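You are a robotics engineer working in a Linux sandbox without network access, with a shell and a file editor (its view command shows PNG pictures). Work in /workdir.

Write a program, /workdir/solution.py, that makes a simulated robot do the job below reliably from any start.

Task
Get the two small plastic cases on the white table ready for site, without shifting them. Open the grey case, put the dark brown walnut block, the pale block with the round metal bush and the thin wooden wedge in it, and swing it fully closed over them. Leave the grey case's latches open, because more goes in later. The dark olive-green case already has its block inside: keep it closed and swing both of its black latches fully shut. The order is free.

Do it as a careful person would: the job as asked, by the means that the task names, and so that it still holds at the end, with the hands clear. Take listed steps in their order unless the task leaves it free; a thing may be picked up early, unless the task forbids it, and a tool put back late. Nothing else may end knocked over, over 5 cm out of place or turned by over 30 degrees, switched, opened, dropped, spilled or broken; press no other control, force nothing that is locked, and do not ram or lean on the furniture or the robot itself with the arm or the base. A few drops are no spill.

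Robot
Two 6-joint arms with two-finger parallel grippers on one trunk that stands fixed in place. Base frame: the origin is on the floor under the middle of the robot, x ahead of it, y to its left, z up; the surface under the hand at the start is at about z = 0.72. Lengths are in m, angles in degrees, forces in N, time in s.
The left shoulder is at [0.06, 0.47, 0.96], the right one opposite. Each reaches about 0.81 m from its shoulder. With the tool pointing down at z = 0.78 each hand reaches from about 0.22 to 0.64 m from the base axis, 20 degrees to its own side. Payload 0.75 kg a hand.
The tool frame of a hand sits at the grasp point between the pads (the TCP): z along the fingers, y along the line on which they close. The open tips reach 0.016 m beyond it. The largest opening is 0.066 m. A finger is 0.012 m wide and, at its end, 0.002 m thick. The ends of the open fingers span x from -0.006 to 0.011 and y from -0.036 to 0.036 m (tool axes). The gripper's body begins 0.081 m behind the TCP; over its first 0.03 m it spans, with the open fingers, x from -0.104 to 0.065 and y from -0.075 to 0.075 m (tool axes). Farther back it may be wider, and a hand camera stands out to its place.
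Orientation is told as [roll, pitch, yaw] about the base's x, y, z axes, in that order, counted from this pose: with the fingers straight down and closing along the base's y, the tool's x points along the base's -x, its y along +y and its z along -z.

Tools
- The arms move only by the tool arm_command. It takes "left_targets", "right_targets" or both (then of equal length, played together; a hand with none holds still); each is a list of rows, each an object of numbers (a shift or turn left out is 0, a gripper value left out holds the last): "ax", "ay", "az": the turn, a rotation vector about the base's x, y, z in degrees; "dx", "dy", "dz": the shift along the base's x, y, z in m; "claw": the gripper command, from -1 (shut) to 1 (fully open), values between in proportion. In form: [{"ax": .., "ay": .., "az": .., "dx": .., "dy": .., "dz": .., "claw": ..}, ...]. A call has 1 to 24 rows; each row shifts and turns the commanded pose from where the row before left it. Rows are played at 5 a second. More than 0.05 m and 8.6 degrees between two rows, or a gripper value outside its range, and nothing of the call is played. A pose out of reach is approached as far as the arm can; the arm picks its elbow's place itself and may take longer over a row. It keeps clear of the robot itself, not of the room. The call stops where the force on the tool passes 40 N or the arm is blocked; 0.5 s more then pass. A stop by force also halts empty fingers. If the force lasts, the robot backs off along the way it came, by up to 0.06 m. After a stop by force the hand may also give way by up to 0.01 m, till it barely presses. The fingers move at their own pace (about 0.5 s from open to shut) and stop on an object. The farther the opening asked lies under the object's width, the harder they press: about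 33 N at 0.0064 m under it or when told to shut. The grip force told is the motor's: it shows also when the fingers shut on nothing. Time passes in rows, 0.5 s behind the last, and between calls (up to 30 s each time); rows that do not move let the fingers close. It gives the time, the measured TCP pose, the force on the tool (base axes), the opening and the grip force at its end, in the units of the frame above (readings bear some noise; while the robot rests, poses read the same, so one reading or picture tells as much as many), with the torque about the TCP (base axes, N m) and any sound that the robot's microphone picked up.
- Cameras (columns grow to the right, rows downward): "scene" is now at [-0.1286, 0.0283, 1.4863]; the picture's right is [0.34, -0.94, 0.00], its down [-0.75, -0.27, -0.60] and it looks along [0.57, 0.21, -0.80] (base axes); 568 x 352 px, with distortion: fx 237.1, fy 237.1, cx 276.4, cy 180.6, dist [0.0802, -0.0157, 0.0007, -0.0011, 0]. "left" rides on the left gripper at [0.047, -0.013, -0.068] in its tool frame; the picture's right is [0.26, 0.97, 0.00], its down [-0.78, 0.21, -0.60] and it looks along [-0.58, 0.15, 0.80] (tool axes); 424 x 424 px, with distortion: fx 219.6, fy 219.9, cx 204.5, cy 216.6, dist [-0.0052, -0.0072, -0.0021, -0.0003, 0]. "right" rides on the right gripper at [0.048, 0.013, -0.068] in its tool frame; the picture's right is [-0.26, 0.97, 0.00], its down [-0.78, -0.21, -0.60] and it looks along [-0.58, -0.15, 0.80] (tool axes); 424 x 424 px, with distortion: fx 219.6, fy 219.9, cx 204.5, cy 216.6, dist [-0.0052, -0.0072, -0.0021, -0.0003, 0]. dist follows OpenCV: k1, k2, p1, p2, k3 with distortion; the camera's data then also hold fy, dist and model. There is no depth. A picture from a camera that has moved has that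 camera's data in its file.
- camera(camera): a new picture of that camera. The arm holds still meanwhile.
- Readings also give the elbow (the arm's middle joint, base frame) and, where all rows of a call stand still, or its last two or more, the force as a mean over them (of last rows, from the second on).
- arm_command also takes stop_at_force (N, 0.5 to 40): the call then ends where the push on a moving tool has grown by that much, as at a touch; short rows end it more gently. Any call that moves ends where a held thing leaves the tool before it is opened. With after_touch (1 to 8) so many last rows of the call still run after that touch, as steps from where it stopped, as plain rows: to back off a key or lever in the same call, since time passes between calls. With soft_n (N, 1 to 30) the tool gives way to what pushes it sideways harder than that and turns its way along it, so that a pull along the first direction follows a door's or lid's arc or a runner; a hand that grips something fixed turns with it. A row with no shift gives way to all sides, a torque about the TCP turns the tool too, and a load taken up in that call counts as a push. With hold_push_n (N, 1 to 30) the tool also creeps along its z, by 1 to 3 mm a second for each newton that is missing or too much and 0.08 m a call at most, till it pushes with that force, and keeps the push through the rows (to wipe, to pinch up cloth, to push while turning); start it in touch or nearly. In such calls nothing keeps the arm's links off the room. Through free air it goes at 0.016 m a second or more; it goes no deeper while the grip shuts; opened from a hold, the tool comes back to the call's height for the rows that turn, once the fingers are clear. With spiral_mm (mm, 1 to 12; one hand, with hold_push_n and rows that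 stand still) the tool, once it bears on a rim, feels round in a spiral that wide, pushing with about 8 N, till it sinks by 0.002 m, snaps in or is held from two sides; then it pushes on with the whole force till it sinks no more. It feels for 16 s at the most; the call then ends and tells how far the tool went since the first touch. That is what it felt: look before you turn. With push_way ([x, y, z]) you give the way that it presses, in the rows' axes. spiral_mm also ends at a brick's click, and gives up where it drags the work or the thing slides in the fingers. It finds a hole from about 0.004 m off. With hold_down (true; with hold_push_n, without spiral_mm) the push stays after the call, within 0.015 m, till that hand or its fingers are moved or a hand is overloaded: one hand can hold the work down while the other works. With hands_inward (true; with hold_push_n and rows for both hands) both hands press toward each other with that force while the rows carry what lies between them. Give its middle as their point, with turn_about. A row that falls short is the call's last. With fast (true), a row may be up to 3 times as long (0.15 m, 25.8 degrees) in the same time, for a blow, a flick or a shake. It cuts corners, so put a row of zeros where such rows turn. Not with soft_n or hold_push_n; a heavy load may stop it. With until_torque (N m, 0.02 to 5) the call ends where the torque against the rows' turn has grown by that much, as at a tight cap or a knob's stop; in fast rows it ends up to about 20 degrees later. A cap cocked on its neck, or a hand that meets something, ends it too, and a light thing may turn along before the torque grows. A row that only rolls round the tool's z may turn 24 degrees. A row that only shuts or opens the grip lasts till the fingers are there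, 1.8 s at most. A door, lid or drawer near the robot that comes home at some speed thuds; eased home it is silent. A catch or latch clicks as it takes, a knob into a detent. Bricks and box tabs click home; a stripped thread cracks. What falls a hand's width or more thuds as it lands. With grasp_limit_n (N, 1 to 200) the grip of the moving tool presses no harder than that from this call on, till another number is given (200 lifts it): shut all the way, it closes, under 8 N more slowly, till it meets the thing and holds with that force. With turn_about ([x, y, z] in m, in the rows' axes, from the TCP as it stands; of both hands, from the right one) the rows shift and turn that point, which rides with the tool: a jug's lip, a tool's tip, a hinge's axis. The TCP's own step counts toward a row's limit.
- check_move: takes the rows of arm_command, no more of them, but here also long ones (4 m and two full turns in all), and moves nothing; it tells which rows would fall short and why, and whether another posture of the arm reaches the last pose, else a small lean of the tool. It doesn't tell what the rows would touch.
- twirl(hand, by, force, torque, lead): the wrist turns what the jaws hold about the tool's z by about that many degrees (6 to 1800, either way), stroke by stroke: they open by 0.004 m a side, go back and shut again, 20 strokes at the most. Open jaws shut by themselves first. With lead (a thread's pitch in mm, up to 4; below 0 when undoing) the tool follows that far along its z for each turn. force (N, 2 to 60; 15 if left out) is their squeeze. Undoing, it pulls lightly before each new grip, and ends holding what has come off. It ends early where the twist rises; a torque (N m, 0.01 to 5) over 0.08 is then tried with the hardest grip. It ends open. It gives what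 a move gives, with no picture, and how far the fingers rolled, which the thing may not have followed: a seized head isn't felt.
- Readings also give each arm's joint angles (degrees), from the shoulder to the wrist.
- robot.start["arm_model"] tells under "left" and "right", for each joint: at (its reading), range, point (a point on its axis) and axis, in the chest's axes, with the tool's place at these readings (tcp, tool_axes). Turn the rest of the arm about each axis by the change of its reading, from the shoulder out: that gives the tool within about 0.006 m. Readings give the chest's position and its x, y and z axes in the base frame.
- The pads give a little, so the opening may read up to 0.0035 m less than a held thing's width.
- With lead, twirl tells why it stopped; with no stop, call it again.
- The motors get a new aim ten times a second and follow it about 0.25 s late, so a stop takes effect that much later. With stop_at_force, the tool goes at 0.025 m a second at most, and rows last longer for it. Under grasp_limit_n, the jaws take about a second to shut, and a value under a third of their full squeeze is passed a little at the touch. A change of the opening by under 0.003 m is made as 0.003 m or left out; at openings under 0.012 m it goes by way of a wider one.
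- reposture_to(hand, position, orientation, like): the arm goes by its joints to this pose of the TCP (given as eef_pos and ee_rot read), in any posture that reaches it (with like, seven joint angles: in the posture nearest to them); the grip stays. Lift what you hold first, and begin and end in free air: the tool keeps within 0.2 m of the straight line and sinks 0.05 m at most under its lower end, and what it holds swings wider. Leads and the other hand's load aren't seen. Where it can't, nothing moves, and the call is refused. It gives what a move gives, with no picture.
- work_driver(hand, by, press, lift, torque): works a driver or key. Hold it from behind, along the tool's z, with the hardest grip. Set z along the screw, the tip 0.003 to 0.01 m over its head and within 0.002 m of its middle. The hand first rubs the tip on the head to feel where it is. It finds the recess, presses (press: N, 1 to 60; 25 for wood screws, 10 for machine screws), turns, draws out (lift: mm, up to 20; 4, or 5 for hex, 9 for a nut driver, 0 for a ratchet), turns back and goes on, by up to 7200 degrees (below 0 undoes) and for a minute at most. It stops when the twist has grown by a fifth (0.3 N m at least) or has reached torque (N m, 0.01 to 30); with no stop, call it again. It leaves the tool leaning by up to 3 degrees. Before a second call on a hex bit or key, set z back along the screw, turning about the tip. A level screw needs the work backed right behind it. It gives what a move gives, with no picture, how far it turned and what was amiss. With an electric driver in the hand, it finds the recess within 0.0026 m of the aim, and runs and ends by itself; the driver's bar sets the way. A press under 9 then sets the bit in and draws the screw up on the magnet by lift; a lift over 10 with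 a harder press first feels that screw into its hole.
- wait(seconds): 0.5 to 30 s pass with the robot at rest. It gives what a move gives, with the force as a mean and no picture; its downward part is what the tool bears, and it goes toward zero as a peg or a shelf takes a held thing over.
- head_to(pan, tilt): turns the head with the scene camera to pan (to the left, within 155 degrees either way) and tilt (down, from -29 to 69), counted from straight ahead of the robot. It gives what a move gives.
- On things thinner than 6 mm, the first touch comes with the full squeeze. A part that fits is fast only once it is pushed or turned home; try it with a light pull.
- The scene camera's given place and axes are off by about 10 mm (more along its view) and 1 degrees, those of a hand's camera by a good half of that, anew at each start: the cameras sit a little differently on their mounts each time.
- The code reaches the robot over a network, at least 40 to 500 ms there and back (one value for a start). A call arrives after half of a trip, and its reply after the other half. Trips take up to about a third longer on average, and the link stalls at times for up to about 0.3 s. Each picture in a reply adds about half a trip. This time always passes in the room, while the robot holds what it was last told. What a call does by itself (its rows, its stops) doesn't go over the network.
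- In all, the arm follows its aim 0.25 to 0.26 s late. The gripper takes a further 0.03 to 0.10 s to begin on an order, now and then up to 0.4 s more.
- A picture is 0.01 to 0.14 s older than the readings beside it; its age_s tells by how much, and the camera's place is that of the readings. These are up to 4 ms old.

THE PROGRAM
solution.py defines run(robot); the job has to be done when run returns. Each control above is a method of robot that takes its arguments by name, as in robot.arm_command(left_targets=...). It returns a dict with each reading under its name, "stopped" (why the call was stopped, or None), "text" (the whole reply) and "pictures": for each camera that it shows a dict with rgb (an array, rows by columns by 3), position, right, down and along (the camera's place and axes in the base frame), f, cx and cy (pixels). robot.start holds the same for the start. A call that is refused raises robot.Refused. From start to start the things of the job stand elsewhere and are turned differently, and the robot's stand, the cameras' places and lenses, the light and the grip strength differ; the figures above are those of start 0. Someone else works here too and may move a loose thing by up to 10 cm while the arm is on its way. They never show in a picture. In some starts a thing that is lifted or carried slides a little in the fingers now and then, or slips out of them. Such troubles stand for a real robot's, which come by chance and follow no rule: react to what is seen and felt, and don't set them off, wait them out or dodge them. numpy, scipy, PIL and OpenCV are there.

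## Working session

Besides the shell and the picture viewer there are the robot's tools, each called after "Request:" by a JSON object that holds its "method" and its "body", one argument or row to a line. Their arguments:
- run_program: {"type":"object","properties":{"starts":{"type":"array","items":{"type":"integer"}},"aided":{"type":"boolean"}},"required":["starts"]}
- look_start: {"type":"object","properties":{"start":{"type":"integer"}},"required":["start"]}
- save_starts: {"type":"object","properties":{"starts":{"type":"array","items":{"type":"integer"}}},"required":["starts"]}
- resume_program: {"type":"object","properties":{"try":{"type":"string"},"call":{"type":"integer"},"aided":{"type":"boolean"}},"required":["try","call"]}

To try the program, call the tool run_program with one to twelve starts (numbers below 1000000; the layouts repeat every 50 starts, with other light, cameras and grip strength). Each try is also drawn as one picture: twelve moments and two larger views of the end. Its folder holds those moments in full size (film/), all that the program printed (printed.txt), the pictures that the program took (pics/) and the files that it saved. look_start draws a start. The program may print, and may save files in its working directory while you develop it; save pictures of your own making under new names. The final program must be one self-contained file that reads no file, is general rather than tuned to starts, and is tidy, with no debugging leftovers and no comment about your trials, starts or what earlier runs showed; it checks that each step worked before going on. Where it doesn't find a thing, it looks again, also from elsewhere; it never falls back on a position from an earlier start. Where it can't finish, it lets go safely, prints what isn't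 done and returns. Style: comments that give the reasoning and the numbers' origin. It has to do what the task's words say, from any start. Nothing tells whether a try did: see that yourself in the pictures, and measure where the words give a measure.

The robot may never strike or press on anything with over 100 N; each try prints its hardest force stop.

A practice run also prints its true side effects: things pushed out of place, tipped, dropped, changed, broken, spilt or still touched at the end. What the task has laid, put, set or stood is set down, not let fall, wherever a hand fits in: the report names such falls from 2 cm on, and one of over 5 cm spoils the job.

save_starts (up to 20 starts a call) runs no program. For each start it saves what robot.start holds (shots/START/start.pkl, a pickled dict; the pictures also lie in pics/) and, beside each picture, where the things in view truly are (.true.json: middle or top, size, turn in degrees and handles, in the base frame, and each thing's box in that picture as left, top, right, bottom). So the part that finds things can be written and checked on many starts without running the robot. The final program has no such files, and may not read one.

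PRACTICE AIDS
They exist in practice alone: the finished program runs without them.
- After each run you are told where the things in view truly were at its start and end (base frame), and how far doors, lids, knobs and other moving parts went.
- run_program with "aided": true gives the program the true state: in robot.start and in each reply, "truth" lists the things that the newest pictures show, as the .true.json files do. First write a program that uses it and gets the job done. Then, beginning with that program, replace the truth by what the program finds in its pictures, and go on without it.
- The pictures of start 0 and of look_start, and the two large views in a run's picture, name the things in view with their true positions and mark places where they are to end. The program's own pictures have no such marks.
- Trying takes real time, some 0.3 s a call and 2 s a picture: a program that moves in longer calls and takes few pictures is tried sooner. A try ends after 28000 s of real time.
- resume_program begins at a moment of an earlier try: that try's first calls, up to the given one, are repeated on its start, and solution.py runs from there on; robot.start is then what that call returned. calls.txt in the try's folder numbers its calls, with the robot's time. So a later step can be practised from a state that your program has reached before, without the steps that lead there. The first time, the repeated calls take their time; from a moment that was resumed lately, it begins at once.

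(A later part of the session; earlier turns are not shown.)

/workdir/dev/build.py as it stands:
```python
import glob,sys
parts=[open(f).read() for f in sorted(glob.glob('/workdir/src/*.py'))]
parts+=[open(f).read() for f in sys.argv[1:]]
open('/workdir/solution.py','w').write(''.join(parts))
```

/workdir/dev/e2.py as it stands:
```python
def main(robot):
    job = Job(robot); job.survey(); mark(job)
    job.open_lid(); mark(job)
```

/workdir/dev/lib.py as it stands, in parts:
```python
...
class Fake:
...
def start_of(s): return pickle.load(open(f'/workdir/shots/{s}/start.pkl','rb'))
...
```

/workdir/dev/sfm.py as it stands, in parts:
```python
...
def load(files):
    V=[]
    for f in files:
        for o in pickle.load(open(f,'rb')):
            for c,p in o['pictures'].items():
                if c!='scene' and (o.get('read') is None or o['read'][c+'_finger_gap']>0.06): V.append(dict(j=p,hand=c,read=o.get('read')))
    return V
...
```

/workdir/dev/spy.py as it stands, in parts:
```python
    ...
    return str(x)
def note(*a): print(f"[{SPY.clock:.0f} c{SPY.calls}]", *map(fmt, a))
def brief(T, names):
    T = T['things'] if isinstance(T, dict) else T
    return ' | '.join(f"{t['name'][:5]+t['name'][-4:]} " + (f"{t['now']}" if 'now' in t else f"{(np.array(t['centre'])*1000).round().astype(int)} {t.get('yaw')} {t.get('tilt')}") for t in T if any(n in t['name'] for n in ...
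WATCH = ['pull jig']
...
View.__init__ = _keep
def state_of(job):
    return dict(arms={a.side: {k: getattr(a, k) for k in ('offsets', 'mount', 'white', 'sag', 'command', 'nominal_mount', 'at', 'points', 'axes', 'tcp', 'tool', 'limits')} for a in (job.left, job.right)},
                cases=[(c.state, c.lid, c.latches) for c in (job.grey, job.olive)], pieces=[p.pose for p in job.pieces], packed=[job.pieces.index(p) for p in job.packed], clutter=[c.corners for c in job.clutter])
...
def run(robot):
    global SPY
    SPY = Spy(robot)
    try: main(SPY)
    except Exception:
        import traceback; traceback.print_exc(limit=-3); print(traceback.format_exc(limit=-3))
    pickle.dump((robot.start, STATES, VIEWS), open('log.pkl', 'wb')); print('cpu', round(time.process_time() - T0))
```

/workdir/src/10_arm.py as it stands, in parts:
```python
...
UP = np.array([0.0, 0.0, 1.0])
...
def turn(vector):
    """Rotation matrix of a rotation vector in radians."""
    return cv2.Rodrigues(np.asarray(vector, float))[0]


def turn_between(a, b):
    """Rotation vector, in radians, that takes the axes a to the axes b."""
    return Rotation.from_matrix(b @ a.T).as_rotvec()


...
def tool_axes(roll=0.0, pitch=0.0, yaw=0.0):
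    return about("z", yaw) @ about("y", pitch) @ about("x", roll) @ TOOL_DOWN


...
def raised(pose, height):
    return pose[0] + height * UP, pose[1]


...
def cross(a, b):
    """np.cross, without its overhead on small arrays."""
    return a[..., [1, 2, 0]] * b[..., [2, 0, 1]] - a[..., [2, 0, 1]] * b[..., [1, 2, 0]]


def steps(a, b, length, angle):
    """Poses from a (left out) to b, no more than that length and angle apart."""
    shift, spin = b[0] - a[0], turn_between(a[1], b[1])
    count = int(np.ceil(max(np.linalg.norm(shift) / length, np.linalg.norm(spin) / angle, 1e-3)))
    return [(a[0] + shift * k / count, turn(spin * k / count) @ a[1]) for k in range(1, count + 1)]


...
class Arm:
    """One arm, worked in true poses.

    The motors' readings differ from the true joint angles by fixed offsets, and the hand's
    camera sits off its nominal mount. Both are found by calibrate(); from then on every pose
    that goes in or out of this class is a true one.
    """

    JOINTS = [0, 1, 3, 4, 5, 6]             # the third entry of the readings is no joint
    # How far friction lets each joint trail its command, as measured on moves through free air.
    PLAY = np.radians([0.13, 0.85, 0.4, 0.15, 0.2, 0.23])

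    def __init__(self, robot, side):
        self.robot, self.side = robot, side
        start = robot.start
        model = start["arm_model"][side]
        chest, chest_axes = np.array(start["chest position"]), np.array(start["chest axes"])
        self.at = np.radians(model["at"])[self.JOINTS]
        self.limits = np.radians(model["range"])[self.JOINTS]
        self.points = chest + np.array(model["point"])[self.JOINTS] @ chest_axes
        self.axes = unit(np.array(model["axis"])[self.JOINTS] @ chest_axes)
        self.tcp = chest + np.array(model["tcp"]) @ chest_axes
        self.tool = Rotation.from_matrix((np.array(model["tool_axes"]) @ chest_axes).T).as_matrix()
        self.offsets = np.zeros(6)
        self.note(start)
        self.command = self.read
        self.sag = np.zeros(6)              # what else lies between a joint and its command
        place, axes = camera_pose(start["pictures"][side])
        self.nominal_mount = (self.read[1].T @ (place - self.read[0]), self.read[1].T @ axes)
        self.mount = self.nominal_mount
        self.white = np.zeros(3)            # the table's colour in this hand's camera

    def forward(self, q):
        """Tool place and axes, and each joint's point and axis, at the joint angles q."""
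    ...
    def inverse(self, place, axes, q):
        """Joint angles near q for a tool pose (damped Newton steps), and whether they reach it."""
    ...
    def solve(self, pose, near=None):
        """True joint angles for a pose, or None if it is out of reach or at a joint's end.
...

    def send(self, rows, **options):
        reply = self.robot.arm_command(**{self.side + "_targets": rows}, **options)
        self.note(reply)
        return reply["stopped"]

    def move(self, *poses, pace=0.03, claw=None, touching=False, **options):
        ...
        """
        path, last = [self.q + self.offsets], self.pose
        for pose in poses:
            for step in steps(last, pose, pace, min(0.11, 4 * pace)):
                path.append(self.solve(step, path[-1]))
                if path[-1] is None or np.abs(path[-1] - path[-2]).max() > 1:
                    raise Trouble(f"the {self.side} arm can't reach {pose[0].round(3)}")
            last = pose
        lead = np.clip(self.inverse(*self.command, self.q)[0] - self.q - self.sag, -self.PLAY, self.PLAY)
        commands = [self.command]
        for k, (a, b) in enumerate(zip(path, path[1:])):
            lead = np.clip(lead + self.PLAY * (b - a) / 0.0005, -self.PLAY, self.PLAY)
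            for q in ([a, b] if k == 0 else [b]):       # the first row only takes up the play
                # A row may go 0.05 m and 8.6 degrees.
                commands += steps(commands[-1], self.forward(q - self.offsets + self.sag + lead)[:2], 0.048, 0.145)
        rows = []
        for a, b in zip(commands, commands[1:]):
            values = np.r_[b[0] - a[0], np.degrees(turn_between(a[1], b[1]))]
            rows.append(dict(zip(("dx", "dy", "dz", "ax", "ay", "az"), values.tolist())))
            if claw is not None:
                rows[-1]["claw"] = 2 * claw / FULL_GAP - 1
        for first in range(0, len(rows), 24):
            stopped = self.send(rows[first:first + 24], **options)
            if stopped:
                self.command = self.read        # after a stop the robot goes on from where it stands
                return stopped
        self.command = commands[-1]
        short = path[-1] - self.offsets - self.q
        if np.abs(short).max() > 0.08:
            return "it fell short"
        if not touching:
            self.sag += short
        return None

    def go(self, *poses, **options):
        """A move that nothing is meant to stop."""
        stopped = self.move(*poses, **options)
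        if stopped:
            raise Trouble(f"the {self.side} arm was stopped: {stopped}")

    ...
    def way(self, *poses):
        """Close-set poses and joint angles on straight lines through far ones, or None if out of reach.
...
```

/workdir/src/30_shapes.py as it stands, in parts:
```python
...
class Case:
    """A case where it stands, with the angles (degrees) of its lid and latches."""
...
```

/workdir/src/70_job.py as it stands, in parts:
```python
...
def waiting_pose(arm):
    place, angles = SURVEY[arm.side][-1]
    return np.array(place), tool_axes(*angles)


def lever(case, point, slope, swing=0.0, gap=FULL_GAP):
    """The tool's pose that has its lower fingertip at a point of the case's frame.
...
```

```bash
cd /workdir; head -20 runs/016_start0/printed.txt | cut -c1-200; head -18 runs/016_start7/printed.txt | cut -c1-200; python3 - <<'E'
p='dev/spy.py'; s=open(p).read()
s=s.replace('''def note(*a): print(f"[{SPY.clock:.0f} c{SPY.calls}]", *map(fmt, a))''','''def note(*a): print(f"[{SPY.clock:.0f} c{SPY.calls}]", *map(fmt, a), file=open('notes.txt', 'a'))''')
s=s.replace("if any(n in t['name'] for n in names))","if any(n in t['name'] for n in names) and 'inside' not in t['name'])")
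s=s.replace("import traceback; traceback.print_exc(limit=-3); print(traceback.format_exc(limit=-3))","import traceback; note(traceback.format_exc(limit=-4)); print(traceback.format_exc()[-150:])")
open(p,'w').write(s)
E
python3 dev/build.py dev/spy.py dev/e2.py; tail -5 runs/016_start0/calls.txt
```

```text
[39 c35] calibration 0.95 [0.0008 0.0008]
[39 c35] grey case [0.6859 0.2541 0.7944 0.2276] 0.62
[39 c35] olive case [ 0.6959 -0.0428  0.8324 -0.3252] 0.58
[39 c35] walnut block [414.  458.3 741.2] yaw 151.8 tilt 0.0 0.77
[39 c35] bushed block [312.7 267.7 740.9] yaw 84.6 tilt 0.0 0.49
[39 c35] wedge [306.5 120.2 728.9] yaw 101.6 tilt 0.0 0.59
[39 c35] mark
[66 c40] refit grey case [ 3.4 -0.6 -0.3 -0.2] 0.57
[74 c47]     err [ 1.2 -1.3  0.8] [-0.  -0.4 -0.2] F [-7.1  7.2  5.7] gap 0.066 pull  lid -0.0 | pull case [519 255 757] -90.0 0
[76 c49]     err [-1.   1.4 -4. ] [0.4 0.7 0.2] F [ -2.5   0.3 -12.2] gap 0.066 pull  lid 3.2 | pull case [520 255 758] -89.0 1
[78 c51]     err [-1.   0.3  0.1] [0.2 0.2 0.5] F [ -1.5  -1.2 -11.8] gap 0.066 pull  lid 12.1 | pull case [520 255 758] -89.0 0
Traceback (most recent call last):
  File "solution.py", line 1182, in note_truth
    if 'truth' in SPY.start: s += ' ' + brief(SPY.camera(camera=cam)['truth'], WATCH)
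                                        ~~~~~^^^^^^^^^^^^^^^^^^^^^^^^^^^^^^^^^^^^^^^^
  File "solution.py", line 1177, in brief
    return ' | '.join(f"{t['name'][:5]+t['name'][-4:]} " + (f"{t['now']}" if 'now' in t else f"{(np.array(t['centre'])*1000).round().astype(int)} {t.get('yaw')} {t.get('tilt')}") for t in T if any(n i
           ~~~~~~~~~~^^^^^^^^^^^^^^^^^^^^^^^^^^^^^^^^^^^^^^^^^^^^^^^^^^^^^^^^^^^^^^^^^^^^^^^^^^^^^^^^^^^^^^^^^^^^^^^^^^^^^^^^^^^^^^^^^^^^^^^^^^^^^^^^^^^^^^^^^^^^^^^^^^^^^^^^^^^^^^^^^^^^^^^^^^^^^^^^^^^
  File "solution.py", line 1177, in <genexpr>
    return ' | '.join(f"{t['name'][:5]+t['name'][-4:]} " + (f"{t['now']}" if 'now' in t else f"{(np.array(t['centre'])*1000).round().astype(int)} {t.get('yaw')} {t.get('tilt')}") for t in T if any(n i
[41 c35] calibration 0.92 [0.0008 0.0007]
[41 c35] grey case [0.7379 0.1628 0.7924 1.0409] 0.55
[41 c35] olive case [ 0.7509 -0.1342  0.8312  0.5736] 0.52
[41 c35] walnut block [490.1 349.  738.8] yaw 86.0 tilt 0.0 0.72
[41 c35] bushed block [357.3 268.7 738.9] yaw 3.6 tilt 0.0 0.45
[41 c35] wedge [356.   43.2 728.5] yaw 90.4 tilt 0.0 0.55
[41 c35] mark
[70 c39] refit grey case [-2.9 -2.3 -1.2 -0.3] 0.57
[77 c45]     err [ 1.2 -0.5  3.7] [-0.5 -0.2  0.1] F [-8.3  8.9  6. ] gap 0.0661 pull  lid -0.0 | pull case [569 155 757] -90.0 0
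[79 c47]     err [-1.4  1.1 -8. ] [0.9 0.7 0.1] F [ -1.7   0.6 -11.1] gap 0.0661 pull  lid 2.1 | pull case [569 155 758] -89.0 0
[82 c49]     err [-0.2 -0.3  0.1] [-0.1 -0.1  0.3] F [ -0.9   0.8 -10.1] gap 0.0661 pull  lid 11.7 | pull case [569 155 758] -89.0 0
Traceback (most recent call last):
  File "solution.py", line 1182, in note_truth
    if 'truth' in SPY.start: s += ' ' + brief(SPY.camera(camera=cam)['truth'], WATCH)
                                        ~~~~~^^^^^^^^^^^^^^^^^^^^^^^^^^^^^^^^^^^^^^^^
  File "solution.py", line 1177, in brief
    return ' | '.join(f"{t['name'][:5]+t['name'][-4:]} " + (f"{t['now']}" if 'now' in t else f"{(np.array(t['centre'])*1000).round().astype(int)} {t.get('yaw')} {t.get('tilt')}") for t in T if any(n i
           ~~~~~~~~~~^^^^^^^^^^^^^^^^^^^^^^^^^^^^^^^^^^^^^^^^^^^^^^^^^^^^^^^^^^^^^^^^^^^^^^^^^^^^^^^^^^^^^^^^^^^^^^^^^^^^^^^^^^^^^^^^^^^^^^^^^^^^^^^^^^^^^^^^^^^^^^^^^^^^^^^^^^^^^^^^^^^^^^^^^^^^^^^^^^^
49 75.8 s camera
50 78.3 s arm_command
51 78.4 s camera
52 80.9 s arm_command
53 81.0 s camera
```

```bash
cd /workdir; python3 - <<'E'
p='dev/spy.py'; s=open(p).read()
s=s.replace('''def state_of(job):''','''MOVES = []
_move = Arm.move
def _logged(self, *poses, **kw):
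    q0, sag = self.q.copy(), self.sag.copy(); r = _move(self, *poses, **kw)
    MOVES.append(dict(call=SPY.calls, side=self.side, q0=q0, q1=self.q.copy(), cmd=self.inverse(*self.command, self.q)[0], want=self.inverse(*poses[-1], self.q + self.offsets)[0] - self.offsets, sag=sag, n=len(poses), err=self.pose[0] - poses[-1][0], F=self.force, T=self.reply[self.side + '_wrist_torque'], gap=self.gap, kw=kw, r=r))
    return r
Arm.move = _logged
def state_of(job):''')
s=s.replace("open('log.pkl', 'wb')); print(","open('log.pkl', 'wb')); pickle.dump(MOVES, open('moves.pkl', 'wb')); print(")
open(p,'w').write(s)
E
cat > dev/e3.py <<'E'
def main(robot):
    a = Arm(robot, 'left'); b = Arm(robot, 'right'); b.go(waiting_pose(b))
    c = Case('g', 74); c.state = np.array([0.683, 0.206, 0.90, 0])
    for pose in [lever(c, np.array([-0.29, 0, 0]), 35), (np.array([0.31, 0.1, 0.92]), tool_axes(0, 0, 80)), (np.array([0.42, 0.33, 0.92]), tool_axes(0, 0, -30)), (np.array([0.6, 0.2, 0.92]), tool_axes(0, -10, 0)), lever(c, np.array([-0.05, 0, 0.18]), 18)]:
        a.go(*[p for p, q in a.way(raised(pose, 0.02))])
        for d in ([0, 0, -1], [0, 0, -1], [0, 0, 1], [0, 0, 1], [1, 0, 0], [1, 0, 0], [-1, 0, 0], [-1, 0, 0], [0, 1, 0], [0, -1, 0], [0, -1, 0]):
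            pose = (pose[0] + 0.015 * np.array(d), pose[1]); a.go(raised(pose, 0.02), pace=0.006)
E
python3 dev/build.py dev/spy.py dev/e3.py
```

```text
(no output)
```

Request:
{"method": "run_program", "body": {
  "starts": [0,7,3],
  "aided": true
}}

```text
start 0: the program ran to its end; ended at 85 s after 45 calls; force stops 0; side effects: none; picture: runs/017_start0/film.png
truly, at the start (base frame, m): rough walnut block middle [0.409, 0.458, 0.74], turned -28.0 degrees; bushed block middle [0.309, 0.268, 0.741], turned 85.0 degrees; left latch middle [0.374, 0.03, 0.804], turned to 70.0 degrees (shut 0.0, open 70.0); right latch middle [0.374, -0.111, 0.804], turned to 70.0 degrees (shut 0.0, open 70.0); oak wedge middle [0.303, 0.121, 0.729], turned 101.0 degrees; left latch middle [0.364, 0.324, 0.765], turned to 70.0 degrees (shut 0.0, open 70.0); brass bush middle [0.308, 0.268, 0.765], slid to 0.0 (shut 0.0, open 0.016); pull jig case lid middle [0.537, 0.255, 0.815], turned to -0.0 degrees (shut 0.0, open 105.0); hinge jig case lid middle [0.548, -0.04, 0.854], turned to -0.0 degrees (shut 0.0, open 105.0); right latch middle [0.365, 0.183, 0.765], turned to 70.0 degrees (shut 0.0, open 70.0); pull jig case middle [0.519, 0.255, 0.757], turned -90.0 degrees; shop rag middle [0.468, 0.201, 0.721], its own corners [[0.613, 0.09, 0.721], [0.572, 0.345, 0.721], [0.332, 0.31, 0.721], [0.373, 0.054, 0.721]], 100% lying open; hinge jig case middle [0.529, -0.04, 0.776], turned -90.0 degrees; nut driver middle [0.335, 0.629, 0.853], turned 90.0 degrees; battery pack middle [0.712, 0.31, 0.758], turned 90.0 degrees
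truly, at the end (base frame, m): rough walnut block middle [0.409, 0.458, 0.74], turned -28.0 degrees; bushed block middle [0.309, 0.268, 0.741], turned 85.0 degrees; left latch middle [0.374, 0.03, 0.804], turned to 70.0 degrees (shut 0.0, open 70.0); right latch middle [0.374, -0.111, 0.804], turned to 70.0 degrees (shut 0.0, open 70.0); oak wedge middle [0.303, 0.121, 0.729], turned 101.0 degrees; pull jig case lid middle [0.537, 0.255, 0.815], turned to -0.0 degrees (shut 0.0, open 105.0); pull jig case middle [0.519, 0.255, 0.757], turned -90.0 degrees; battery pack middle [0.712, 0.31, 0.758], turned 90.0 degrees; shop rag middle [0.468, 0.201, 0.721], its own corners [[0.613, 0.09, 0.721], [0.572, 0.345, 0.721], [0.332, 0.31, 0.721], [0.373, 0.054, 0.721]], 100% lying open; hinge jig case lid middle [0.548, -0.04, 0.854], turned to -0.0 degrees (shut 0.0, open 105.0); right latch middle [0.365, 0.183, 0.765], turned to 70.0 degrees (shut 0.0, open 70.0); hinge jig case middle [0.529, -0.04, 0.776], turned -90.0 degrees; left latch middle [0.364, 0.324, 0.765], turned to 70.0 degrees (shut 0.0, open 70.0); clamp screw middle [0.849, 0.171, 0.733], turned to 0.0 degrees (shut 0.0, open 3600.0); cordless driver middle [0.837, 0.325, 0.752], turned 90.0 degrees; cordless driver trigger middle [0.85, 0.331, 0.751], slid to -0.0 (shut 0.0, open 0.008)
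truly, parts that move: left latch turns from 0 (shut) to 70 (open) degrees: 70 at the start, 70 to 70 on the way, 70 at the end; right latch turns from 0 (shut) to 70 (open) degrees: 70 at the start, 70 to 70 on the way, 70 at the end; left latch turns from 0 (shut) to 70 (open) degrees: 70 at the start, 70 to 70 on the way, 70 at the end; brass bush slides from 0 (shut) to 16 (open) mm: 0 at the start, 0 to 0 on the way, 0 at the end; pull jig case lid turns from 0 (shut) to 105 (open) degrees: -0 at the start, -0 to -0 on the way, -0 at the end; hinge jig case lid turns from 0 (shut) to 105 (open) degrees: -0 at the start, -0 to -0 on the way, -0 at the end; right latch turns from 0 (shut) to 70 (open) degrees: 70 at the start, 70 to 70 on the way, 70 at the end; clamp screw turns from 0 (shut) to 3600 (open) degrees: 0 at the start, 0 to 0 on the way, 0 at the end
80, in move
    raise Trouble(f"the {self.side} arm can't reach {pose[0].round(3)}")
<run_path>.Trouble: the left arm can't reach [0.615 0.2   0.94 ]

cpu 1

start 7: the program ran to its end; ended at 87 s after 45 calls; force stops 0; side effects: none; picture: runs/017_start7/film.png
truly, at the start (base frame, m): rough walnut block middle [0.486, 0.345, 0.74], turned -95.0 degrees; bushed block middle [0.353, 0.266, 0.74], turned 3.0 degrees; left latch middle [0.424, -0.07, 0.804], turned to 70.0 degrees (shut 0.0, open 70.0); right latch middle [0.424, -0.21, 0.804], turned to 70.0 degrees (shut 0.0, open 70.0); oak wedge middle [0.35, 0.04, 0.729], turned 90.0 degrees; left latch middle [0.413, 0.224, 0.765], turned to 70.0 degrees (shut 0.0, open 70.0); right latch middle [0.414, 0.083, 0.765], turned to 70.0 degrees (shut 0.0, open 70.0); brass bush middle [0.353, 0.266, 0.765], slid to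 0.0 (shut 0.0, open 0.016); pull jig case lid middle [0.587, 0.155, 0.815], turned to -0.0 degrees (shut 0.0, open 105.0); hinge jig case lid middle [0.598, -0.14, 0.854], turned to -0.0 degrees (shut 0.0, open 105.0); shop rag middle [0.518, 0.101, 0.721], its own corners [[0.664, -0.01, 0.721], [0.622, 0.245, 0.721], [0.382, 0.21, 0.721], [0.423, -0.045, 0.721]], 100% lying open; pull jig case middle [0.569, 0.155, 0.757], turned -90.0 degrees; hinge jig case middle [0.579, -0.14, 0.776], turned -90.0 degrees; nut driver middle [0.385, 0.529, 0.853], turned 90.0 degrees
truly, at the end (base frame, m): rough walnut block middle [0.486, 0.345, 0.74], turned -95.0 degrees; bushed block middle [0.353, 0.266, 0.74], turned 3.0 degrees; left latch middle [0.424, -0.07, 0.804], turned to 70.0 degrees (shut 0.0, open 70.0); right latch middle [0.424, -0.21, 0.804], turned to 70.0 degrees (shut 0.0, open 70.0); oak wedge middle [0.35, 0.04, 0.729], turned 90.0 degrees; pull jig case lid middle [0.587, 0.155, 0.815], turned to -0.0 degrees (shut 0.0, open 105.0); pull jig case middle [0.569, 0.155, 0.757], turned -90.0 degrees; battery pack middle [0.762, 0.21, 0.758], turned 90.0 degrees; shop rag middle [0.518, 0.101, 0.721], its own corners [[0.664, -0.01, 0.721], [0.622, 0.245, 0.721], [0.382, 0.21, 0.721], [0.423, -0.045, 0.721]], 100% lying open; left latch middle [0.413, 0.224, 0.765], turned to 70.0 degrees (shut 0.0, open 70.0); right latch middle [0.414, 0.083, 0.765], turned to 70.0 degrees (shut 0.0, open 70.0); brass bush middle [0.353, 0.266, 0.765], slid to 0.0 (shut 0.0, open 0.016); hinge jig case lid middle [0.598, -0.14, 0.854], turned to -0.0 degrees (shut 0.0, open 105.0); cordless driver trigger middle [0.9, 0.231, 0.751], slid to -0.0 (shut 0.0, open 0.008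); cordless driver middle [0.887, 0.225, 0.752], turned 90.0 degrees; sanding block middle [0.76, 0.46, 0.735], turned 95.0 degrees
truly, parts that move: left latch turns from 0 (shut) to 70 (open) degrees: 70 at the start, 70 to 70 on the way, 70 at the end; right latch turns from 0 (shut) to 70 (open) degrees: 70 at the start, 70 to 70 on the way, 70 at the end; left latch turns from 0 (shut) to 70 (open) degrees: 70 at the start, 70 to 70 on the way, 70 at the end; right latch turns from 0 (shut) to 70 (open) degrees: 70 at the start, 70 to 70 on the way, 70 at the end; brass bush slides from 0 (shut) to 16 (open) mm: 0 at the start, 0 to 0 on the way, 0 at the end; pull jig case lid turns from 0 (shut) to 105 (open) degrees: -0 at the start, -0 to -0 on the way, -0 at the end; hinge jig case lid turns from 0 (shut) to 105 (open) degrees: -0 at the start, -0 to -0 on the way, -0 at the end; cordless driver trigger slides from 0 (shut) to 8 (open) mm: -0 at the start, -0 to -0 on the way, -0 at the end
80, in move
    raise Trouble(f"the {self.side} arm can't reach {pose[0].round(3)}")
<run_path>.Trouble: the left arm can't reach [0.615 0.2   0.94 ]

cpu 1

start 3: the program ran to its end; ended at 90 s after 45 calls; force stops 0; side effects: none; picture: runs/017_start3/film.png
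truly, at the start (base frame, m): rough walnut block middle [0.364, 0.378, 0.74], turned -171.0 degrees; bushed block middle [0.309, 0.255, 0.741], turned -98.0 degrees; left latch middle [0.374, -0.02, 0.804], turned to 70.0 degrees (shut 0.0, open 70.0); right latch middle [0.374, -0.161, 0.804], turned to 70.0 degrees (shut 0.0, open 70.0); oak wedge middle [0.3, 0.09, 0.729], turned 90.0 degrees; brass bush middle [0.308, 0.255, 0.765], slid to 0.0 (shut 0.0, open 0.016); left latch middle [0.363, 0.274, 0.765], turned to 69.8 degrees (shut 0.0, open 70.0); pull jig case lid middle [0.537, 0.205, 0.815], turned to -0.0 degrees (shut 0.0, open 105.0); right latch middle [0.364, 0.133, 0.765], turned to 70.0 degrees (shut 0.0, open 70.0); hinge jig case lid middle [0.548, -0.09, 0.854], turned to -0.0 degrees (shut 0.0, open 105.0); pull jig case middle [0.519, 0.205, 0.757], turned -90.0 degrees; shop rag middle [0.468, 0.151, 0.721], its own corners [[0.614, 0.04, 0.721], [0.572, 0.295, 0.721], [0.332, 0.26, 0.721], [0.373, 0.004, 0.721]], 100% lying open; nut driver middle [0.335, 0.579, 0.853], turned 90.0 degrees; hinge jig case middle [0.529, -0.09, 0.776], turned -90.0 degrees
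truly, at the end (base frame, m): rough walnut block middle [0.364, 0.378, 0.74], turned -171.0 degrees; bushed block middle [0.309, 0.255, 0.741], turned -98.0 degrees; left latch middle [0.374, -0.02, 0.804], turned to 70.0 degrees (shut 0.0, open 70.0); right latch middle [0.374, -0.161, 0.804], turned to 70.0 degrees (shut 0.0, open 70.0); oak wedge middle [0.3, 0.09, 0.729], turned 90.0 degrees; pull jig case lid middle [0.537, 0.205, 0.815], turned to -0.0 degrees (shut 0.0, open 105.0); pull jig case middle [0.519, 0.205, 0.757], turned -90.0 degrees; battery pack middle [0.712, 0.26, 0.758], turned 90.0 degrees; shop rag middle [0.468, 0.151, 0.721], its own corners [[0.614, 0.04, 0.721], [0.572, 0.295, 0.721], [0.332, 0.26, 0.721], [0.373, 0.004, 0.721]], 100% lying open; right latch middle [0.364, 0.133, 0.765], turned to 70.0 degrees (shut 0.0, open 70.0); left latch middle [0.363, 0.274, 0.765], turned to 69.8 degrees (shut 0.0, open 70.0); hinge jig case lid middle [0.548, -0.09, 0.854], turned to -0.0 degrees (shut 0.0, open 105.0); cordless driver middle [0.837, 0.275, 0.752], turned 90.0 degrees; cordless driver trigger middle [0.85, 0.281, 0.751], slid to -0.0 (shut 0.0, open 0.008); clamp screw middle [0.849, 0.121, 0.733], turned to 0.0 degrees (shut 0.0, open 3600.0); brass bush middle [0.308, 0.255, 0.765], slid to 0.0 (shut 0.0, open 0.016)
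truly, parts that move: left latch turns from 0 (shut) to 70 (open) degrees: 70 at the start, 70 to 70 on the way, 70 at the end; right latch turns from 0 (shut) to 70 (open) degrees: 70 at the start, 70 to 70 on the way, 70 at the end; brass bush slides from 0 (shut) to 16 (open) mm: 0 at the start, 0 to 0 on the way, 0 at the end; left latch turns from 0 (shut) to 70 (open) degrees: 69.8 at the start, 69.8 to 69.8 on the way, 69.8 at the end; pull jig case lid turns from 0 (shut) to 105 (open) degrees: -0 at the start, -0 to -0 on the way, -0 at the end; right latch turns from 0 (shut) to 70 (open) degrees: 70 at the start, 70 to 70 on the way, 70 at the end; hinge jig case lid turns from 0 (shut) to 105 (open) degrees: -0 at the start, -0 to -0 on the way, -0 at the end; cordless driver trigger slides from 0 (shut) to 8 (open) mm: -0 at the start, -0 to -0 on the way, -0 at the end
80, in move
    raise Trouble(f"the {self.side} arm can't reach {pose[0].round(3)}")
<run_path>.Trouble: the left arm can't reach [0.615 0.2   0.94 ]

cpu 1
```

```bash
cd /workdir; cat > dev/t27.py <<'E'
import pickle,sys,numpy as np
np.set_printoptions(suppress=True,linewidth=200,formatter={'float':lambda x:f'{x:5.2f}'})
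for f in sys.argv[1:]:
    M=pickle.load(open(f'runs/{f}/moves.pkl','rb'))
    for m in M[1:]:
        print(m['call'],'d',np.degrees(m['q1']-m['q0']).clip(-9,9),'e',np.degrees(m['cmd']-m['q1']),'err',m['err']*1000)
E
python3 dev/t27.py 017_start7 | cut -c1-130; python3 dev/t27.py 017_start0 | head -24| cut -c1-130
```

```text
3 d [ 9.00 -9.00  9.00 -9.00 -9.00 -9.00] e [ 0.40 -0.22  0.68 -3.26  0.81  3.59] err [-1.62  1.10 -0.71]
4 d [ 0.46  2.21  1.28 -5.84  0.12  7.18] e [ 0.73  1.82  0.72 -3.46  1.42  4.80] err [ 0.08 -0.40  2.09]
5 d [ 0.22  2.22  1.29 -3.66 -0.49  5.46] e [ 0.57  1.99  0.39 -3.00  1.20  4.28] err [-1.32 -0.50 -0.01]
6 d [-0.22 -1.61 -1.14  2.93  0.62 -4.11] e [ 0.38  0.02 -0.51 -2.17  1.68  3.23] err [ 0.58  0.10 -1.61]
7 d [ 0.08 -2.01 -1.45  3.56  1.06 -4.68] e [ 0.63 -0.17 -0.20 -2.28  1.38  3.20] err [ 0.88 -0.30  0.49]
8 d [-2.12  0.99 -1.34 -0.14 -1.69 -1.63] e [ 0.29  1.70 -0.40 -2.95  0.80  3.52] err [-1.32  1.20 -0.41]
9 d [-2.19  1.82 -2.34 -0.31 -1.56 -1.38] e [ 0.32  1.47 -0.22 -3.26  0.72  3.83] err [ 0.38  0.00 -1.21]
10 d [ 1.77 -1.75  2.03  0.05  0.93  1.59] e [ 0.92 -0.13  0.70 -3.37  1.58  4.39] err [ 1.48  0.20  0.79]
11 d [ 2.69 -1.31  2.08 -0.20  2.05  1.62] e [ 0.76 -0.07  0.57 -2.59  1.54  4.17] err [-0.42 -0.70  0.69]
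12 d [-1.57 -1.95  2.51 -0.93 -1.06  0.38] e [ 0.38 -0.06  0.58 -2.77  0.84  4.05] err [-0.12  0.10  0.69]
13 d [ 1.35  2.00 -2.70  1.51  1.10 -0.56] e [ 0.70  1.65 -0.15 -2.56  1.17  3.55] err [ 0.38  0.40  0.29]
14 d [ 1.44  1.67 -2.18  0.94  1.01 -0.36] e [ 0.74  2.00 -0.67 -2.33  1.38  3.27] err [-1.02  1.60 -0.11]
16 d [-1.04  9.00 -9.00  9.00  9.00  9.00] e [-0.67  0.12  0.61  1.41 -1.77 -0.06] err [ 0.30  6.40 -7.50]
17 d [-1.01 -0.98  3.48  3.60 -6.10 -3.00] e [-0.81 -1.62  0.88  1.56 -1.74 -1.30] err [-1.20  0.70 -3.00]
18 d [-0.29  0.75  0.69  0.29 -1.72 -0.79] e [-0.66  0.25  1.18  1.41 -2.06 -1.30] err [ 0.90 -0.10  2.80]
19 d [ 0.21 -0.43 -0.98 -0.30  1.56 -0.29] e [-0.45 -1.81  0.15  1.26 -1.07 -0.98] err [ 0.40 -0.50 -4.00]
20 d [-0.09 -1.24 -1.88  0.22  3.05  0.34] e [-0.68 -1.79  0.13  1.49 -1.00 -0.59] err [ 0.10 -0.10  0.10]
21 d [-1.59  1.22 -2.59  0.08  1.16 -1.40] e [-0.62  0.33  0.18  1.04 -1.19 -1.26] err [-0.20  0.20  3.60]
22 d [-1.55  1.99 -2.54  0.00  0.70 -1.95] e [-0.52  0.48  0.07  0.89 -1.09 -1.01] err [ 0.20  0.30  0.60]
23 d [ 1.70 -0.96  2.46 -0.45 -0.66  1.82] e [-0.35 -1.83  1.00  1.19 -1.72 -0.62] err [-0.00  0.50 -4.10]
24 d [ 1.50 -2.22  2.67  0.30 -1.16  1.32] e [-0.38 -1.83  0.98  1.49 -1.70 -0.45] err [-0.20 -0.10 -0.10]
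25 d [-1.01 -2.29  3.25  0.00 -0.96 -0.91] e [-0.76 -1.82  1.20  1.49 -1.94 -0.94] err [-0.60 -0.80  1.20]
26 d [ 0.86  1.82 -3.00  0.14  0.75  1.32] e [-0.38  0.36  0.13  1.35 -1.31 -0.72] err [ 0.20  0.60  2.30]
27 d [ 1.23  2.60 -3.80 -0.07  1.41  0.75] e [-0.44  0.59 -0.04  0.99 -1.16 -0.66] err [-0.70 -0.20  1.00]
29 d [-9.00 -9.00  9.00  2.07 -6.84 -9.00] e [ 0.61  1.08 -0.70 -1.19 -0.48  0.89] err [-0.10  1.90  0.20]
30 d [ 1.45  1.46  1.13 -2.04 -2.23  2.20] e [ 0.73  1.17 -0.08 -1.33 -0.58  1.17] err [-0.50 -1.30 -0.20]
31 d [-0.08  1.40  0.85 -0.29 -1.89 -0.36] e [ 0.41  1.05  0.37 -1.19 -1.09  0.89] err [ 0.70 -0.20  1.30]
32 d [-0.03 -0.94 -1.12  0.22  2.09  0.38] e [ 0.38 -1.01 -0.33 -0.96 -0.63  1.15] err [ 0.30 -0.60 -2.00]
33 d [-0.04 -1.52 -1.47 -0.30  2.85 -0.23] e [ 0.39 -0.91 -0.38 -1.04 -0.75  0.72] err [-0.30  1.00  0.40]
34 d [-0.44  2.35 -3.40  0.26  0.79 -0.53] e [ 0.06  1.00 -0.48 -0.77 -0.66  0.51] err [-1.00 -2.20  1.00]
35 d [-1.23  2.67 -3.51  0.00  0.85 -1.23] e [ 0.24  1.04 -0.67 -0.99 -0.32  0.79] err [ 0.60  1.00 -0.60]
36 d [ 0.83 -2.05  3.19 -0.09 -0.64  1.26] e [ 0.57 -1.05  0.35 -1.06 -0.84  1.00] err [ 0.80  0.40 -1.70]
37 d [ 0.86 -3.06  3.84  0.08 -1.27  0.73] e [ 0.55 -0.86  0.18 -0.82 -0.67  0.80] err [-0.30 -0.10  0.50]
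38 d [-2.06 -0.78  1.13  0.09 -0.23 -2.50] e [ 0.24 -0.79  0.13 -1.12 -0.61  0.53] err [-0.30 -0.70  0.20]
39 d [ 1.87  0.81 -1.56 -0.14  0.93  1.92] e [ 0.68  1.08 -0.41 -1.20 -0.74  1.37] err [ 0.10  1.30  2.40]
40 d [ 2.14  1.23 -1.22  0.01 -0.01  2.44] e [ 0.76  1.00 -0.31 -1.09 -1.27  1.34] err [ 0.30  0.50 -0.00]
41 d [ 5.34  9.00 -9.00 -5.26  9.00  9.00] e [ 0.33  2.30 -4.58 -0.57  2.57  0.44] err [-0.50 -2.50 -8.80]
42 d [-0.32  0.82 -0.35  0.74  0.26 -0.61] e [-0.04  1.70 -2.75 -0.42  1.48  0.02] err [-0.50 -1.60 -0.80]
43 d [-0.21 -0.31  4.96 -0.30 -4.03  0.49] e [ 0.06 -0.73 -2.95 -0.58  1.55  0.29] err [-0.30  1.90 -8.80]
44 d [ 0.20 -0.48 -3.74  0.18  3.22 -0.36] e [ 0.22 -0.45 -3.94 -0.31  2.07 -0.26] err [-0.50 -1.00  1.00]
45 d [-0.03  0.18 -3.76  0.16  3.27 -0.72] e [-0.10  2.25 -5.33 -0.58  2.80  0.04] err [-1.30 -0.80  3.90]
3 d [ 9.00  1.84  9.00 -9.00 -9.00 -9.00] e [ 0.26 -0.90  0.39 -2.08  0.64  2.19] err [-1.42  1.20 -4.81]
4 d [ 0.43  1.52  1.41 -5.57 -0.18  7.18] e [ 0.48  1.16  0.02 -1.36  1.39  2.00] err [-0.62 -0.50  1.39]
5 d [-0.16  2.34  0.28 -2.11 -0.33  3.15] e [ 0.41  1.24  0.27 -1.53  1.15  2.40] err [ 0.98 -0.80  1.39]
6 d [ 0.14 -1.67 -0.87  3.36  0.88 -4.09] e [ 0.57 -0.77 -0.30 -1.76  1.34  2.23] err [-0.02  0.10 -1.71]
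7 d [ 0.00 -2.08 -0.84  2.32  0.57 -3.82] e [ 0.42 -0.93 -0.28 -1.70  1.25  2.24] err [ 0.08  0.00 -0.81]
8 d [-2.39  0.94 -1.69 -0.80 -1.86 -1.17] e [ 0.45  1.02 -0.40 -1.55  1.06  2.12] err [ 0.88  0.50  1.79]
9 d [-1.82  1.66 -2.20  1.00 -1.18 -2.26] e [ 0.36  1.03 -0.29 -2.03  0.97  2.90] err [-1.02 -0.20 -0.61]
10 d [ 1.90 -1.23  2.03 -0.71  1.29  2.31] e [ 0.70 -0.85  0.56 -2.17  1.47  3.20] err [ 0.68 -0.10 -0.81]
11 d [ 2.32 -1.47  1.79  0.77  1.96  1.31] e [ 0.66 -0.89  0.64 -2.06  1.17  3.03] err [-0.02  0.50  0.09]
12 d [-1.55 -2.35  2.61 -1.03 -1.78 -0.10] e [ 0.37 -0.58  0.77 -2.81  0.92  3.44] err [-0.42 -0.80  1.89]
13 d [ 1.33  2.16 -2.19  0.10  1.25  0.72] e [ 0.81  1.27 -0.37 -1.77  1.56  2.19] err [ 0.68  1.10  0.29]
14 d [ 1.82  2.32 -3.22  1.93  1.98 -1.37] e [ 0.59  1.11 -0.24 -1.70  1.09  2.17] err [-0.32 -0.40  0.19]
16 d [-1.51  9.00 -9.00  9.00  9.00  9.00] e [-0.64 -0.18  0.46  1.35 -1.21 -0.42] err [-0.40  5.60 -6.00]
17 d [-1.02  0.03  2.28  2.91 -4.61 -2.66] e [-0.59 -2.33  1.35  1.48 -1.81 -1.27] err [ 0.40  0.90 -3.10]
18 d [-0.01  0.04  1.65  0.35 -2.77 -0.33] e [-0.31 -0.17  1.30  1.27 -1.73 -1.34] err [-0.00 -0.50  3.40]
19 d [ 0.12 -0.05 -1.39 -0.44  2.15 -0.33] e [-0.35 -2.32  0.33  1.19 -0.92 -1.08] err [ 0.30 -0.10 -4.40]
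20 d [-0.23 -1.26 -1.99  0.74  3.10  0.36] e [-0.45 -2.37  0.48  0.97 -1.09 -0.72] err [-0.30 -0.40  0.40]
21 d [-1.44  1.03 -2.27 -0.65  0.76 -1.86] e [-0.41 -0.13  0.39  0.81 -1.10 -0.98] err [ 0.40  0.70  3.80]
22 d [-1.37  2.12 -2.51  0.00  0.67 -1.38] e [-0.51 -0.01  0.11  1.25 -0.80 -0.92] err [-0.40  0.00 -0.40]
23 d [ 1.39 -0.92  2.08  0.06 -0.38  1.68] e [-0.23 -2.36  1.25  1.33 -1.52 -0.56] err [ 0.50  0.00 -3.50]
24 d [ 1.53 -2.37  3.04  0.23 -1.18  1.47] e [-0.19 -2.27  1.07  1.18 -1.57 -0.57] err [-0.70  0.80 -0.20]
25 d [-1.07 -2.12  2.80 -0.30 -0.82 -1.48] e [-0.44 -2.34  1.57  1.03 -2.00 -0.67] err [ 1.00 -0.50  2.00]
26 d [ 1.15  1.62 -2.56  0.28  0.24  1.77] e [-0.22 -0.04  0.34  1.20 -1.06 -0.51] err [-0.60 -0.40  2.50]
27 d [ 1.03  3.06 -4.29 -0.49  2.16  0.75] e [-0.23 -0.15  0.51  1.26 -1.35 -0.51] err [ 0.80  0.80  0.00]
```

```bash
cd /workdir; cat > dev/t28.py <<'E'
exec(open('/workdir/dev/lib.py').read())
from scipy.optimize import least_squares
for s in (0,3,7):
    a=Arm(Fake(start_of(s)),'left'); M=[m for m in pickle.load(open(f'runs/017_start{s}/moves.pkl','rb')) if m['side']=='left']
    D=[]
    for m in M:
        p,R,pts,ways=a.forward(m['q1']); c=a.forward(m['cmd'])[:2]
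        d=m['q1']-m['q0']; ok=(np.abs(d)>np.radians(0.25))&(m['n']==1)
        com=p-0.1*R[:,2]; tau=cross(com-pts,UP)@ways.T; tau=np.diag(tau)
        D.append((m,c,np.sign(d),ok,tau))
    def res(x,show=False):
        out=[]
        for m,c,sg,ok,tau in D:
            q=a.inverse(c[0]+x[:3]/1000,c[1]@turn(np.radians(x[3:6])),m['cmd'])[0]; e=np.degrees(q-m['q1'])
            play=x[6:12].copy(); play[1]+=x[12]*abs(tau[1]); play[2]+=x[13]*abs(tau[2])
            sag=np.zeros(6); sag[1]=x[14]*tau[1]; sag[2]=x[15]*tau[2]
            out.append((e-sg*play-sag)*ok)
        return np.array(out)
    r=least_squares(lambda x:np.r_[res(x).ravel(),x[14:]*0.05],np.zeros(16),loss='soft_l1',f_scale=0.1,diff_step=None,x_scale=1,jac='2-point',max_nfev=12) if 0 else None
    x=np.zeros(16)
    for it in range(3):
        r0=res(x).ravel(); J=np.array([(res(x+0.1*e).ravel()-r0)/0.1 for e in np.eye(16)]).T; w=1/(1+(r0/(0.3 if it else 9))**2)
        x-=np.linalg.solve(J.T@(w[:,None]*J)+1e-4*np.eye(16),J.T@(w*r0))
    print(s,'delta',x[:6].round(2),'play',x[6:12].round(2),'b',x[12:14].round(2),'sag',x[14:].round(2),'rms',np.sqrt((res(x)**2).sum(0)/(res(x)!=0).sum(0)).round(2))
E
python3 dev/t28.py
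```

```text
0 delta [ 1.05 -0.68  6.62  0.66 -0.83 -0.06] play [ 0.13  0.77 -1.51  0.03  0.27  0.21] b [0.67 6.93] sag [2.62 1.41] rms [0.09 0.15 0.15 0.27 0.18 0.26]
3 delta [-0.74  0.48  7.44  0.75 -0.98 -0.15] play [ 0.15 -0.08  0.62  0.12  0.24  0.15] b [ 2.86 -0.37] sag [3.22 1.  ] rms [0.16 0.13 0.26 0.24 0.23 0.26]
7 delta [-1.2   0.89  9.72  0.91 -0.88  0.08] play [0.19 0.68 1.87 0.17 0.26 0.27] b [ 0.74 -5.12] sag [3.28 0.61] rms [0.14 0.13 0.32 0.24 0.23 0.25]
```

```bash
cd /workdir; python3 - <<'E'
p='src/10_arm.py'; s=open(p).read()
s=s.replace('''    # How far friction lets each joint trail its command, as measured on moves through free air.
    PLAY = np.radians([0.13, 0.85, 0.4, 0.15, 0.2, 0.23])
''','')
s=s.replace('''        self.sag = np.zeros(6)              # what else lies between a joint and its command
''','''        self.sag = np.zeros(6)              # shift and turn by which the command must lead, besides the play
''')
s=s.replace('''    def send(self, rows, **options):''','''    def play(self, q):
        """How far friction lets each joint trail its command, as measured on moves through free air.

        At the shoulder it grows with the load, that is, with how far out the hand is.
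        """
        place, axes = self.forward(q)[:2]
        out = np.linalg.norm((place - 0.1 * axes[:, 2] - self.points[1])[:2])
        return np.radians([0.16, 0.38 + 1.5 * out, 0.44, 0.15, 0.23, 0.22])

    def send(self, rows, **options):''')
a=s.index("        lead = np.clip(self.inverse(*self.command"); b=s.index("        rows = []")
s=s[:a]+'''        shift, spin = self.sag[:3], turn(self.sag[3:])
        lead = self.inverse(self.command[0] - shift, spin.T @ self.command[1], self.q)[0] - self.q
        commands = [self.command]
        for k, (a, b) in enumerate(zip(path, path[1:])):
            play = self.play(b)
            lead = np.clip(lead + play * (b - a) / 0.0005, -play, play)
            for q in ([a, b] if k == 0 else [b]):       # the first row only takes up the play
                place, axes = self.forward(q - self.offsets + lead)[:2]
                commands += steps(commands[-1], (place + shift, spin @ axes), 0.048, 0.145)     # a row's limits
'''+s[b:]
s=s.replace('''        short = path[-1] - self.offsets - self.q
        if np.abs(short).max() > 0.08:
            return "it fell short"
''','''        short = np.r_[last[0] - self.pose[0], turn_between(self.pose[1], last[1])]
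        if np.linalg.norm(short[:3]) > 0.03 or np.linalg.norm(short[3:]) > 0.12:
            return "it fell short"
''')
open(p,'w').write(s)
E
python3 dev/build.py dev/spy.py dev/e2.py
```

```text
(no output)
```

Request:
{"method": "run_program", "body": {
  "starts": [0,7],
  "aided": true
}}

```text
start 0: the program ran to its end; ended at 100 s after 69 calls; force stops 0; side effects: jig case lid was changed; picture: runs/018_start0/film.png
truly, at the start (base frame, m): rough walnut block middle [0.409, 0.458, 0.74], turned -28.0 degrees; bushed block middle [0.309, 0.268, 0.741], turned 85.0 degrees; left latch middle [0.374, 0.03, 0.804], turned to 70.0 degrees (shut 0.0, open 70.0); right latch middle [0.374, -0.111, 0.804], turned to 70.0 degrees (shut 0.0, open 70.0); oak wedge middle [0.303, 0.121, 0.729], turned 101.0 degrees; left latch middle [0.364, 0.324, 0.765], turned to 70.0 degrees (shut 0.0, open 70.0); brass bush middle [0.308, 0.268, 0.765], slid to 0.0 (shut 0.0, open 0.016); pull jig case lid middle [0.537, 0.255, 0.815], turned to -0.0 degrees (shut 0.0, open 105.0); hinge jig case lid middle [0.548, -0.04, 0.854], turned to -0.0 degrees (shut 0.0, open 105.0); right latch middle [0.365, 0.183, 0.765], turned to 70.0 degrees (shut 0.0, open 70.0); pull jig case middle [0.519, 0.255, 0.757], turned -90.0 degrees; shop rag middle [0.468, 0.201, 0.721], its own corners [[0.613, 0.09, 0.721], [0.572, 0.345, 0.721], [0.332, 0.31, 0.721], [0.373, 0.054, 0.721]], 100% lying open; hinge jig case middle [0.529, -0.04, 0.776], turned -90.0 degrees; nut driver middle [0.335, 0.629, 0.853], turned 90.0 degrees; battery pack middle [0.712, 0.31, 0.758], turned 90.0 degrees
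truly, at the end (base frame, m): rough walnut block middle [0.409, 0.458, 0.74], turned -28.0 degrees; pull jig case inside top [0.54, 0.255, 0.726], turned -89.0 degrees; bushed block middle [0.309, 0.268, 0.741], turned 85.0 degrees; left latch middle [0.374, 0.03, 0.804], turned to 70.0 degrees (shut 0.0, open 70.0); right latch middle [0.374, -0.111, 0.804], turned to 70.0 degrees (shut 0.0, open 70.0); oak wedge middle [0.303, 0.121, 0.729], turned 101.0 degrees; pull jig case lid middle [0.685, 0.256, 0.94], turned to 82.2 degrees (shut 0.0, open 105.0); pull jig case middle [0.519, 0.255, 0.757], turned -89.0 degrees; hinge jig case lid middle [0.548, -0.04, 0.854], turned to -0.0 degrees (shut 0.0, open 105.0); battery pack middle [0.712, 0.31, 0.758], turned 90.0 degrees; right latch middle [0.365, 0.183, 0.766], turned to 70.0 degrees (shut 0.0, open 70.0); left latch middle [0.364, 0.323, 0.766], turned to 70.0 degrees (shut 0.0, open 70.0); shop rag middle [0.468, 0.201, 0.721], its own corners [[0.613, 0.09, 0.721], [0.572, 0.345, 0.721], [0.332, 0.31, 0.721], [0.373, 0.054, 0.721]], 100% lying open
truly, parts that move: left latch turns from 0 (shut) to 70 (open) degrees: 70 at the start, 70 to 70 on the way, 70 at the end; right latch turns from 0 (shut) to 70 (open) degrees: 70 at the start, 70 to 70 on the way, 70 at the end; left latch turns from 0 (shut) to 70 (open) degrees: 70 at the start, 70 to 70 on the way, 70 at the end; brass bush slides from 0 (shut) to 16 (open) mm: 0 at the start, 0 to 0 on the way, 0 at the end; pull jig case lid turns from 0 (shut) to 105 (open) degrees: -0 at the start, -0 to 82.2 on the way, 82.2 at the end; hinge jig case lid turns from 0 (shut) to 105 (open) degrees: -0 at the start, -0 to -0 on the way, -0 at the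 end; right latch turns from 0 (shut) to 70 (open) degrees: 70 at the start, 70 to 70 on the way, 70 at the end; right latch turns from 0 (shut) to 70 (open) degrees: 70 at the start, 70 to 70 on the way, 70 at the end
cpu 18

start 7: the program ran to its end; ended at 104 s after 67 calls; force stops 0; side effects: jig case lid was changed; picture: runs/018_start7/film.png
truly, at the start (base frame, m): rough walnut block middle [0.486, 0.345, 0.74], turned -95.0 degrees; bushed block middle [0.353, 0.266, 0.74], turned 3.0 degrees; left latch middle [0.424, -0.07, 0.804], turned to 70.0 degrees (shut 0.0, open 70.0); right latch middle [0.424, -0.21, 0.804], turned to 70.0 degrees (shut 0.0, open 70.0); oak wedge middle [0.35, 0.04, 0.729], turned 90.0 degrees; left latch middle [0.413, 0.224, 0.765], turned to 70.0 degrees (shut 0.0, open 70.0); right latch middle [0.414, 0.083, 0.765], turned to 70.0 degrees (shut 0.0, open 70.0); brass bush middle [0.353, 0.266, 0.765], slid to 0.0 (shut 0.0, open 0.016); pull jig case lid middle [0.587, 0.155, 0.815], turned to -0.0 degrees (shut 0.0, open 105.0); hinge jig case lid middle [0.598, -0.14, 0.854], turned to -0.0 degrees (shut 0.0, open 105.0); shop rag middle [0.518, 0.101, 0.721], its own corners [[0.664, -0.01, 0.721], [0.622, 0.245, 0.721], [0.382, 0.21, 0.721], [0.423, -0.045, 0.721]], 100% lying open; pull jig case middle [0.569, 0.155, 0.757], turned -90.0 degrees; hinge jig case middle [0.579, -0.14, 0.776], turned -90.0 degrees; nut driver middle [0.385, 0.529, 0.853], turned 90.0 degrees
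truly, at the end (base frame, m): rough walnut block middle [0.486, 0.345, 0.74], turned -95.0 degrees; pull jig case inside top [0.59, 0.155, 0.726], turned -89.0 degrees; bushed block middle [0.353, 0.266, 0.74], turned 3.0 degrees; left latch middle [0.424, -0.07, 0.804], turned to 70.0 degrees (shut 0.0, open 70.0); right latch middle [0.424, -0.21, 0.804], turned to 70.0 degrees (shut 0.0, open 70.0); oak wedge middle [0.35, 0.04, 0.729], turned 90.0 degrees; pull jig case lid middle [0.732, 0.157, 0.94], turned to 81.3 degrees (shut 0.0, open 105.0); hinge jig case lid middle [0.598, -0.14, 0.854], turned to -0.0 degrees (shut 0.0, open 105.0); pull jig case middle [0.569, 0.155, 0.757], turned -89.0 degrees; battery pack middle [0.762, 0.21, 0.758], turned 90.0 degrees; right latch middle [0.415, 0.083, 0.766], turned to 70.0 degrees (shut 0.0, open 70.0); left latch middle [0.414, 0.224, 0.766], turned to 70.0 degrees (shut 0.0, open 70.0); hinge jig case middle [0.579, -0.14, 0.776], turned -90.0 degrees; shop rag middle [0.518, 0.101, 0.721], its own corners [[0.664, -0.01, 0.721], [0.622, 0.245, 0.721], [0.382, 0.21, 0.721], [0.423, -0.045, 0.721]], 100% lying open
truly, parts that move: left latch turns from 0 (shut) to 70 (open) degrees: 70 at the start, 70 to 70 on the way, 70 at the end; right latch turns from 0 (shut) to 70 (open) degrees: 70 at the start, 70 to 70 on the way, 70 at the end; left latch turns from 0 (shut) to 70 (open) degrees: 70 at the start, 70 to 70 on the way, 70 at the end; right latch turns from 0 (shut) to 70 (open) degrees: 70 at the start, 70 to 70 on the way, 70 at the end; brass bush slides from 0 (shut) to 16 (open) mm: 0 at the start, 0 to 0 on the way, 0 at the end; pull jig case lid turns from 0 (shut) to 105 (open) degrees: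 -0 at the start, -0 to 81.3 on the way, 81.3 at the end; hinge jig case lid turns from 0 (shut) to 105 (open) degrees: -0 at the start, -0 to -0 on the way, -0 at the end; right latch turns from 0 (shut) to 70 (open) degrees: 70 at the start, 70 to 70 on the way, 70 at the end
cpu 22
```

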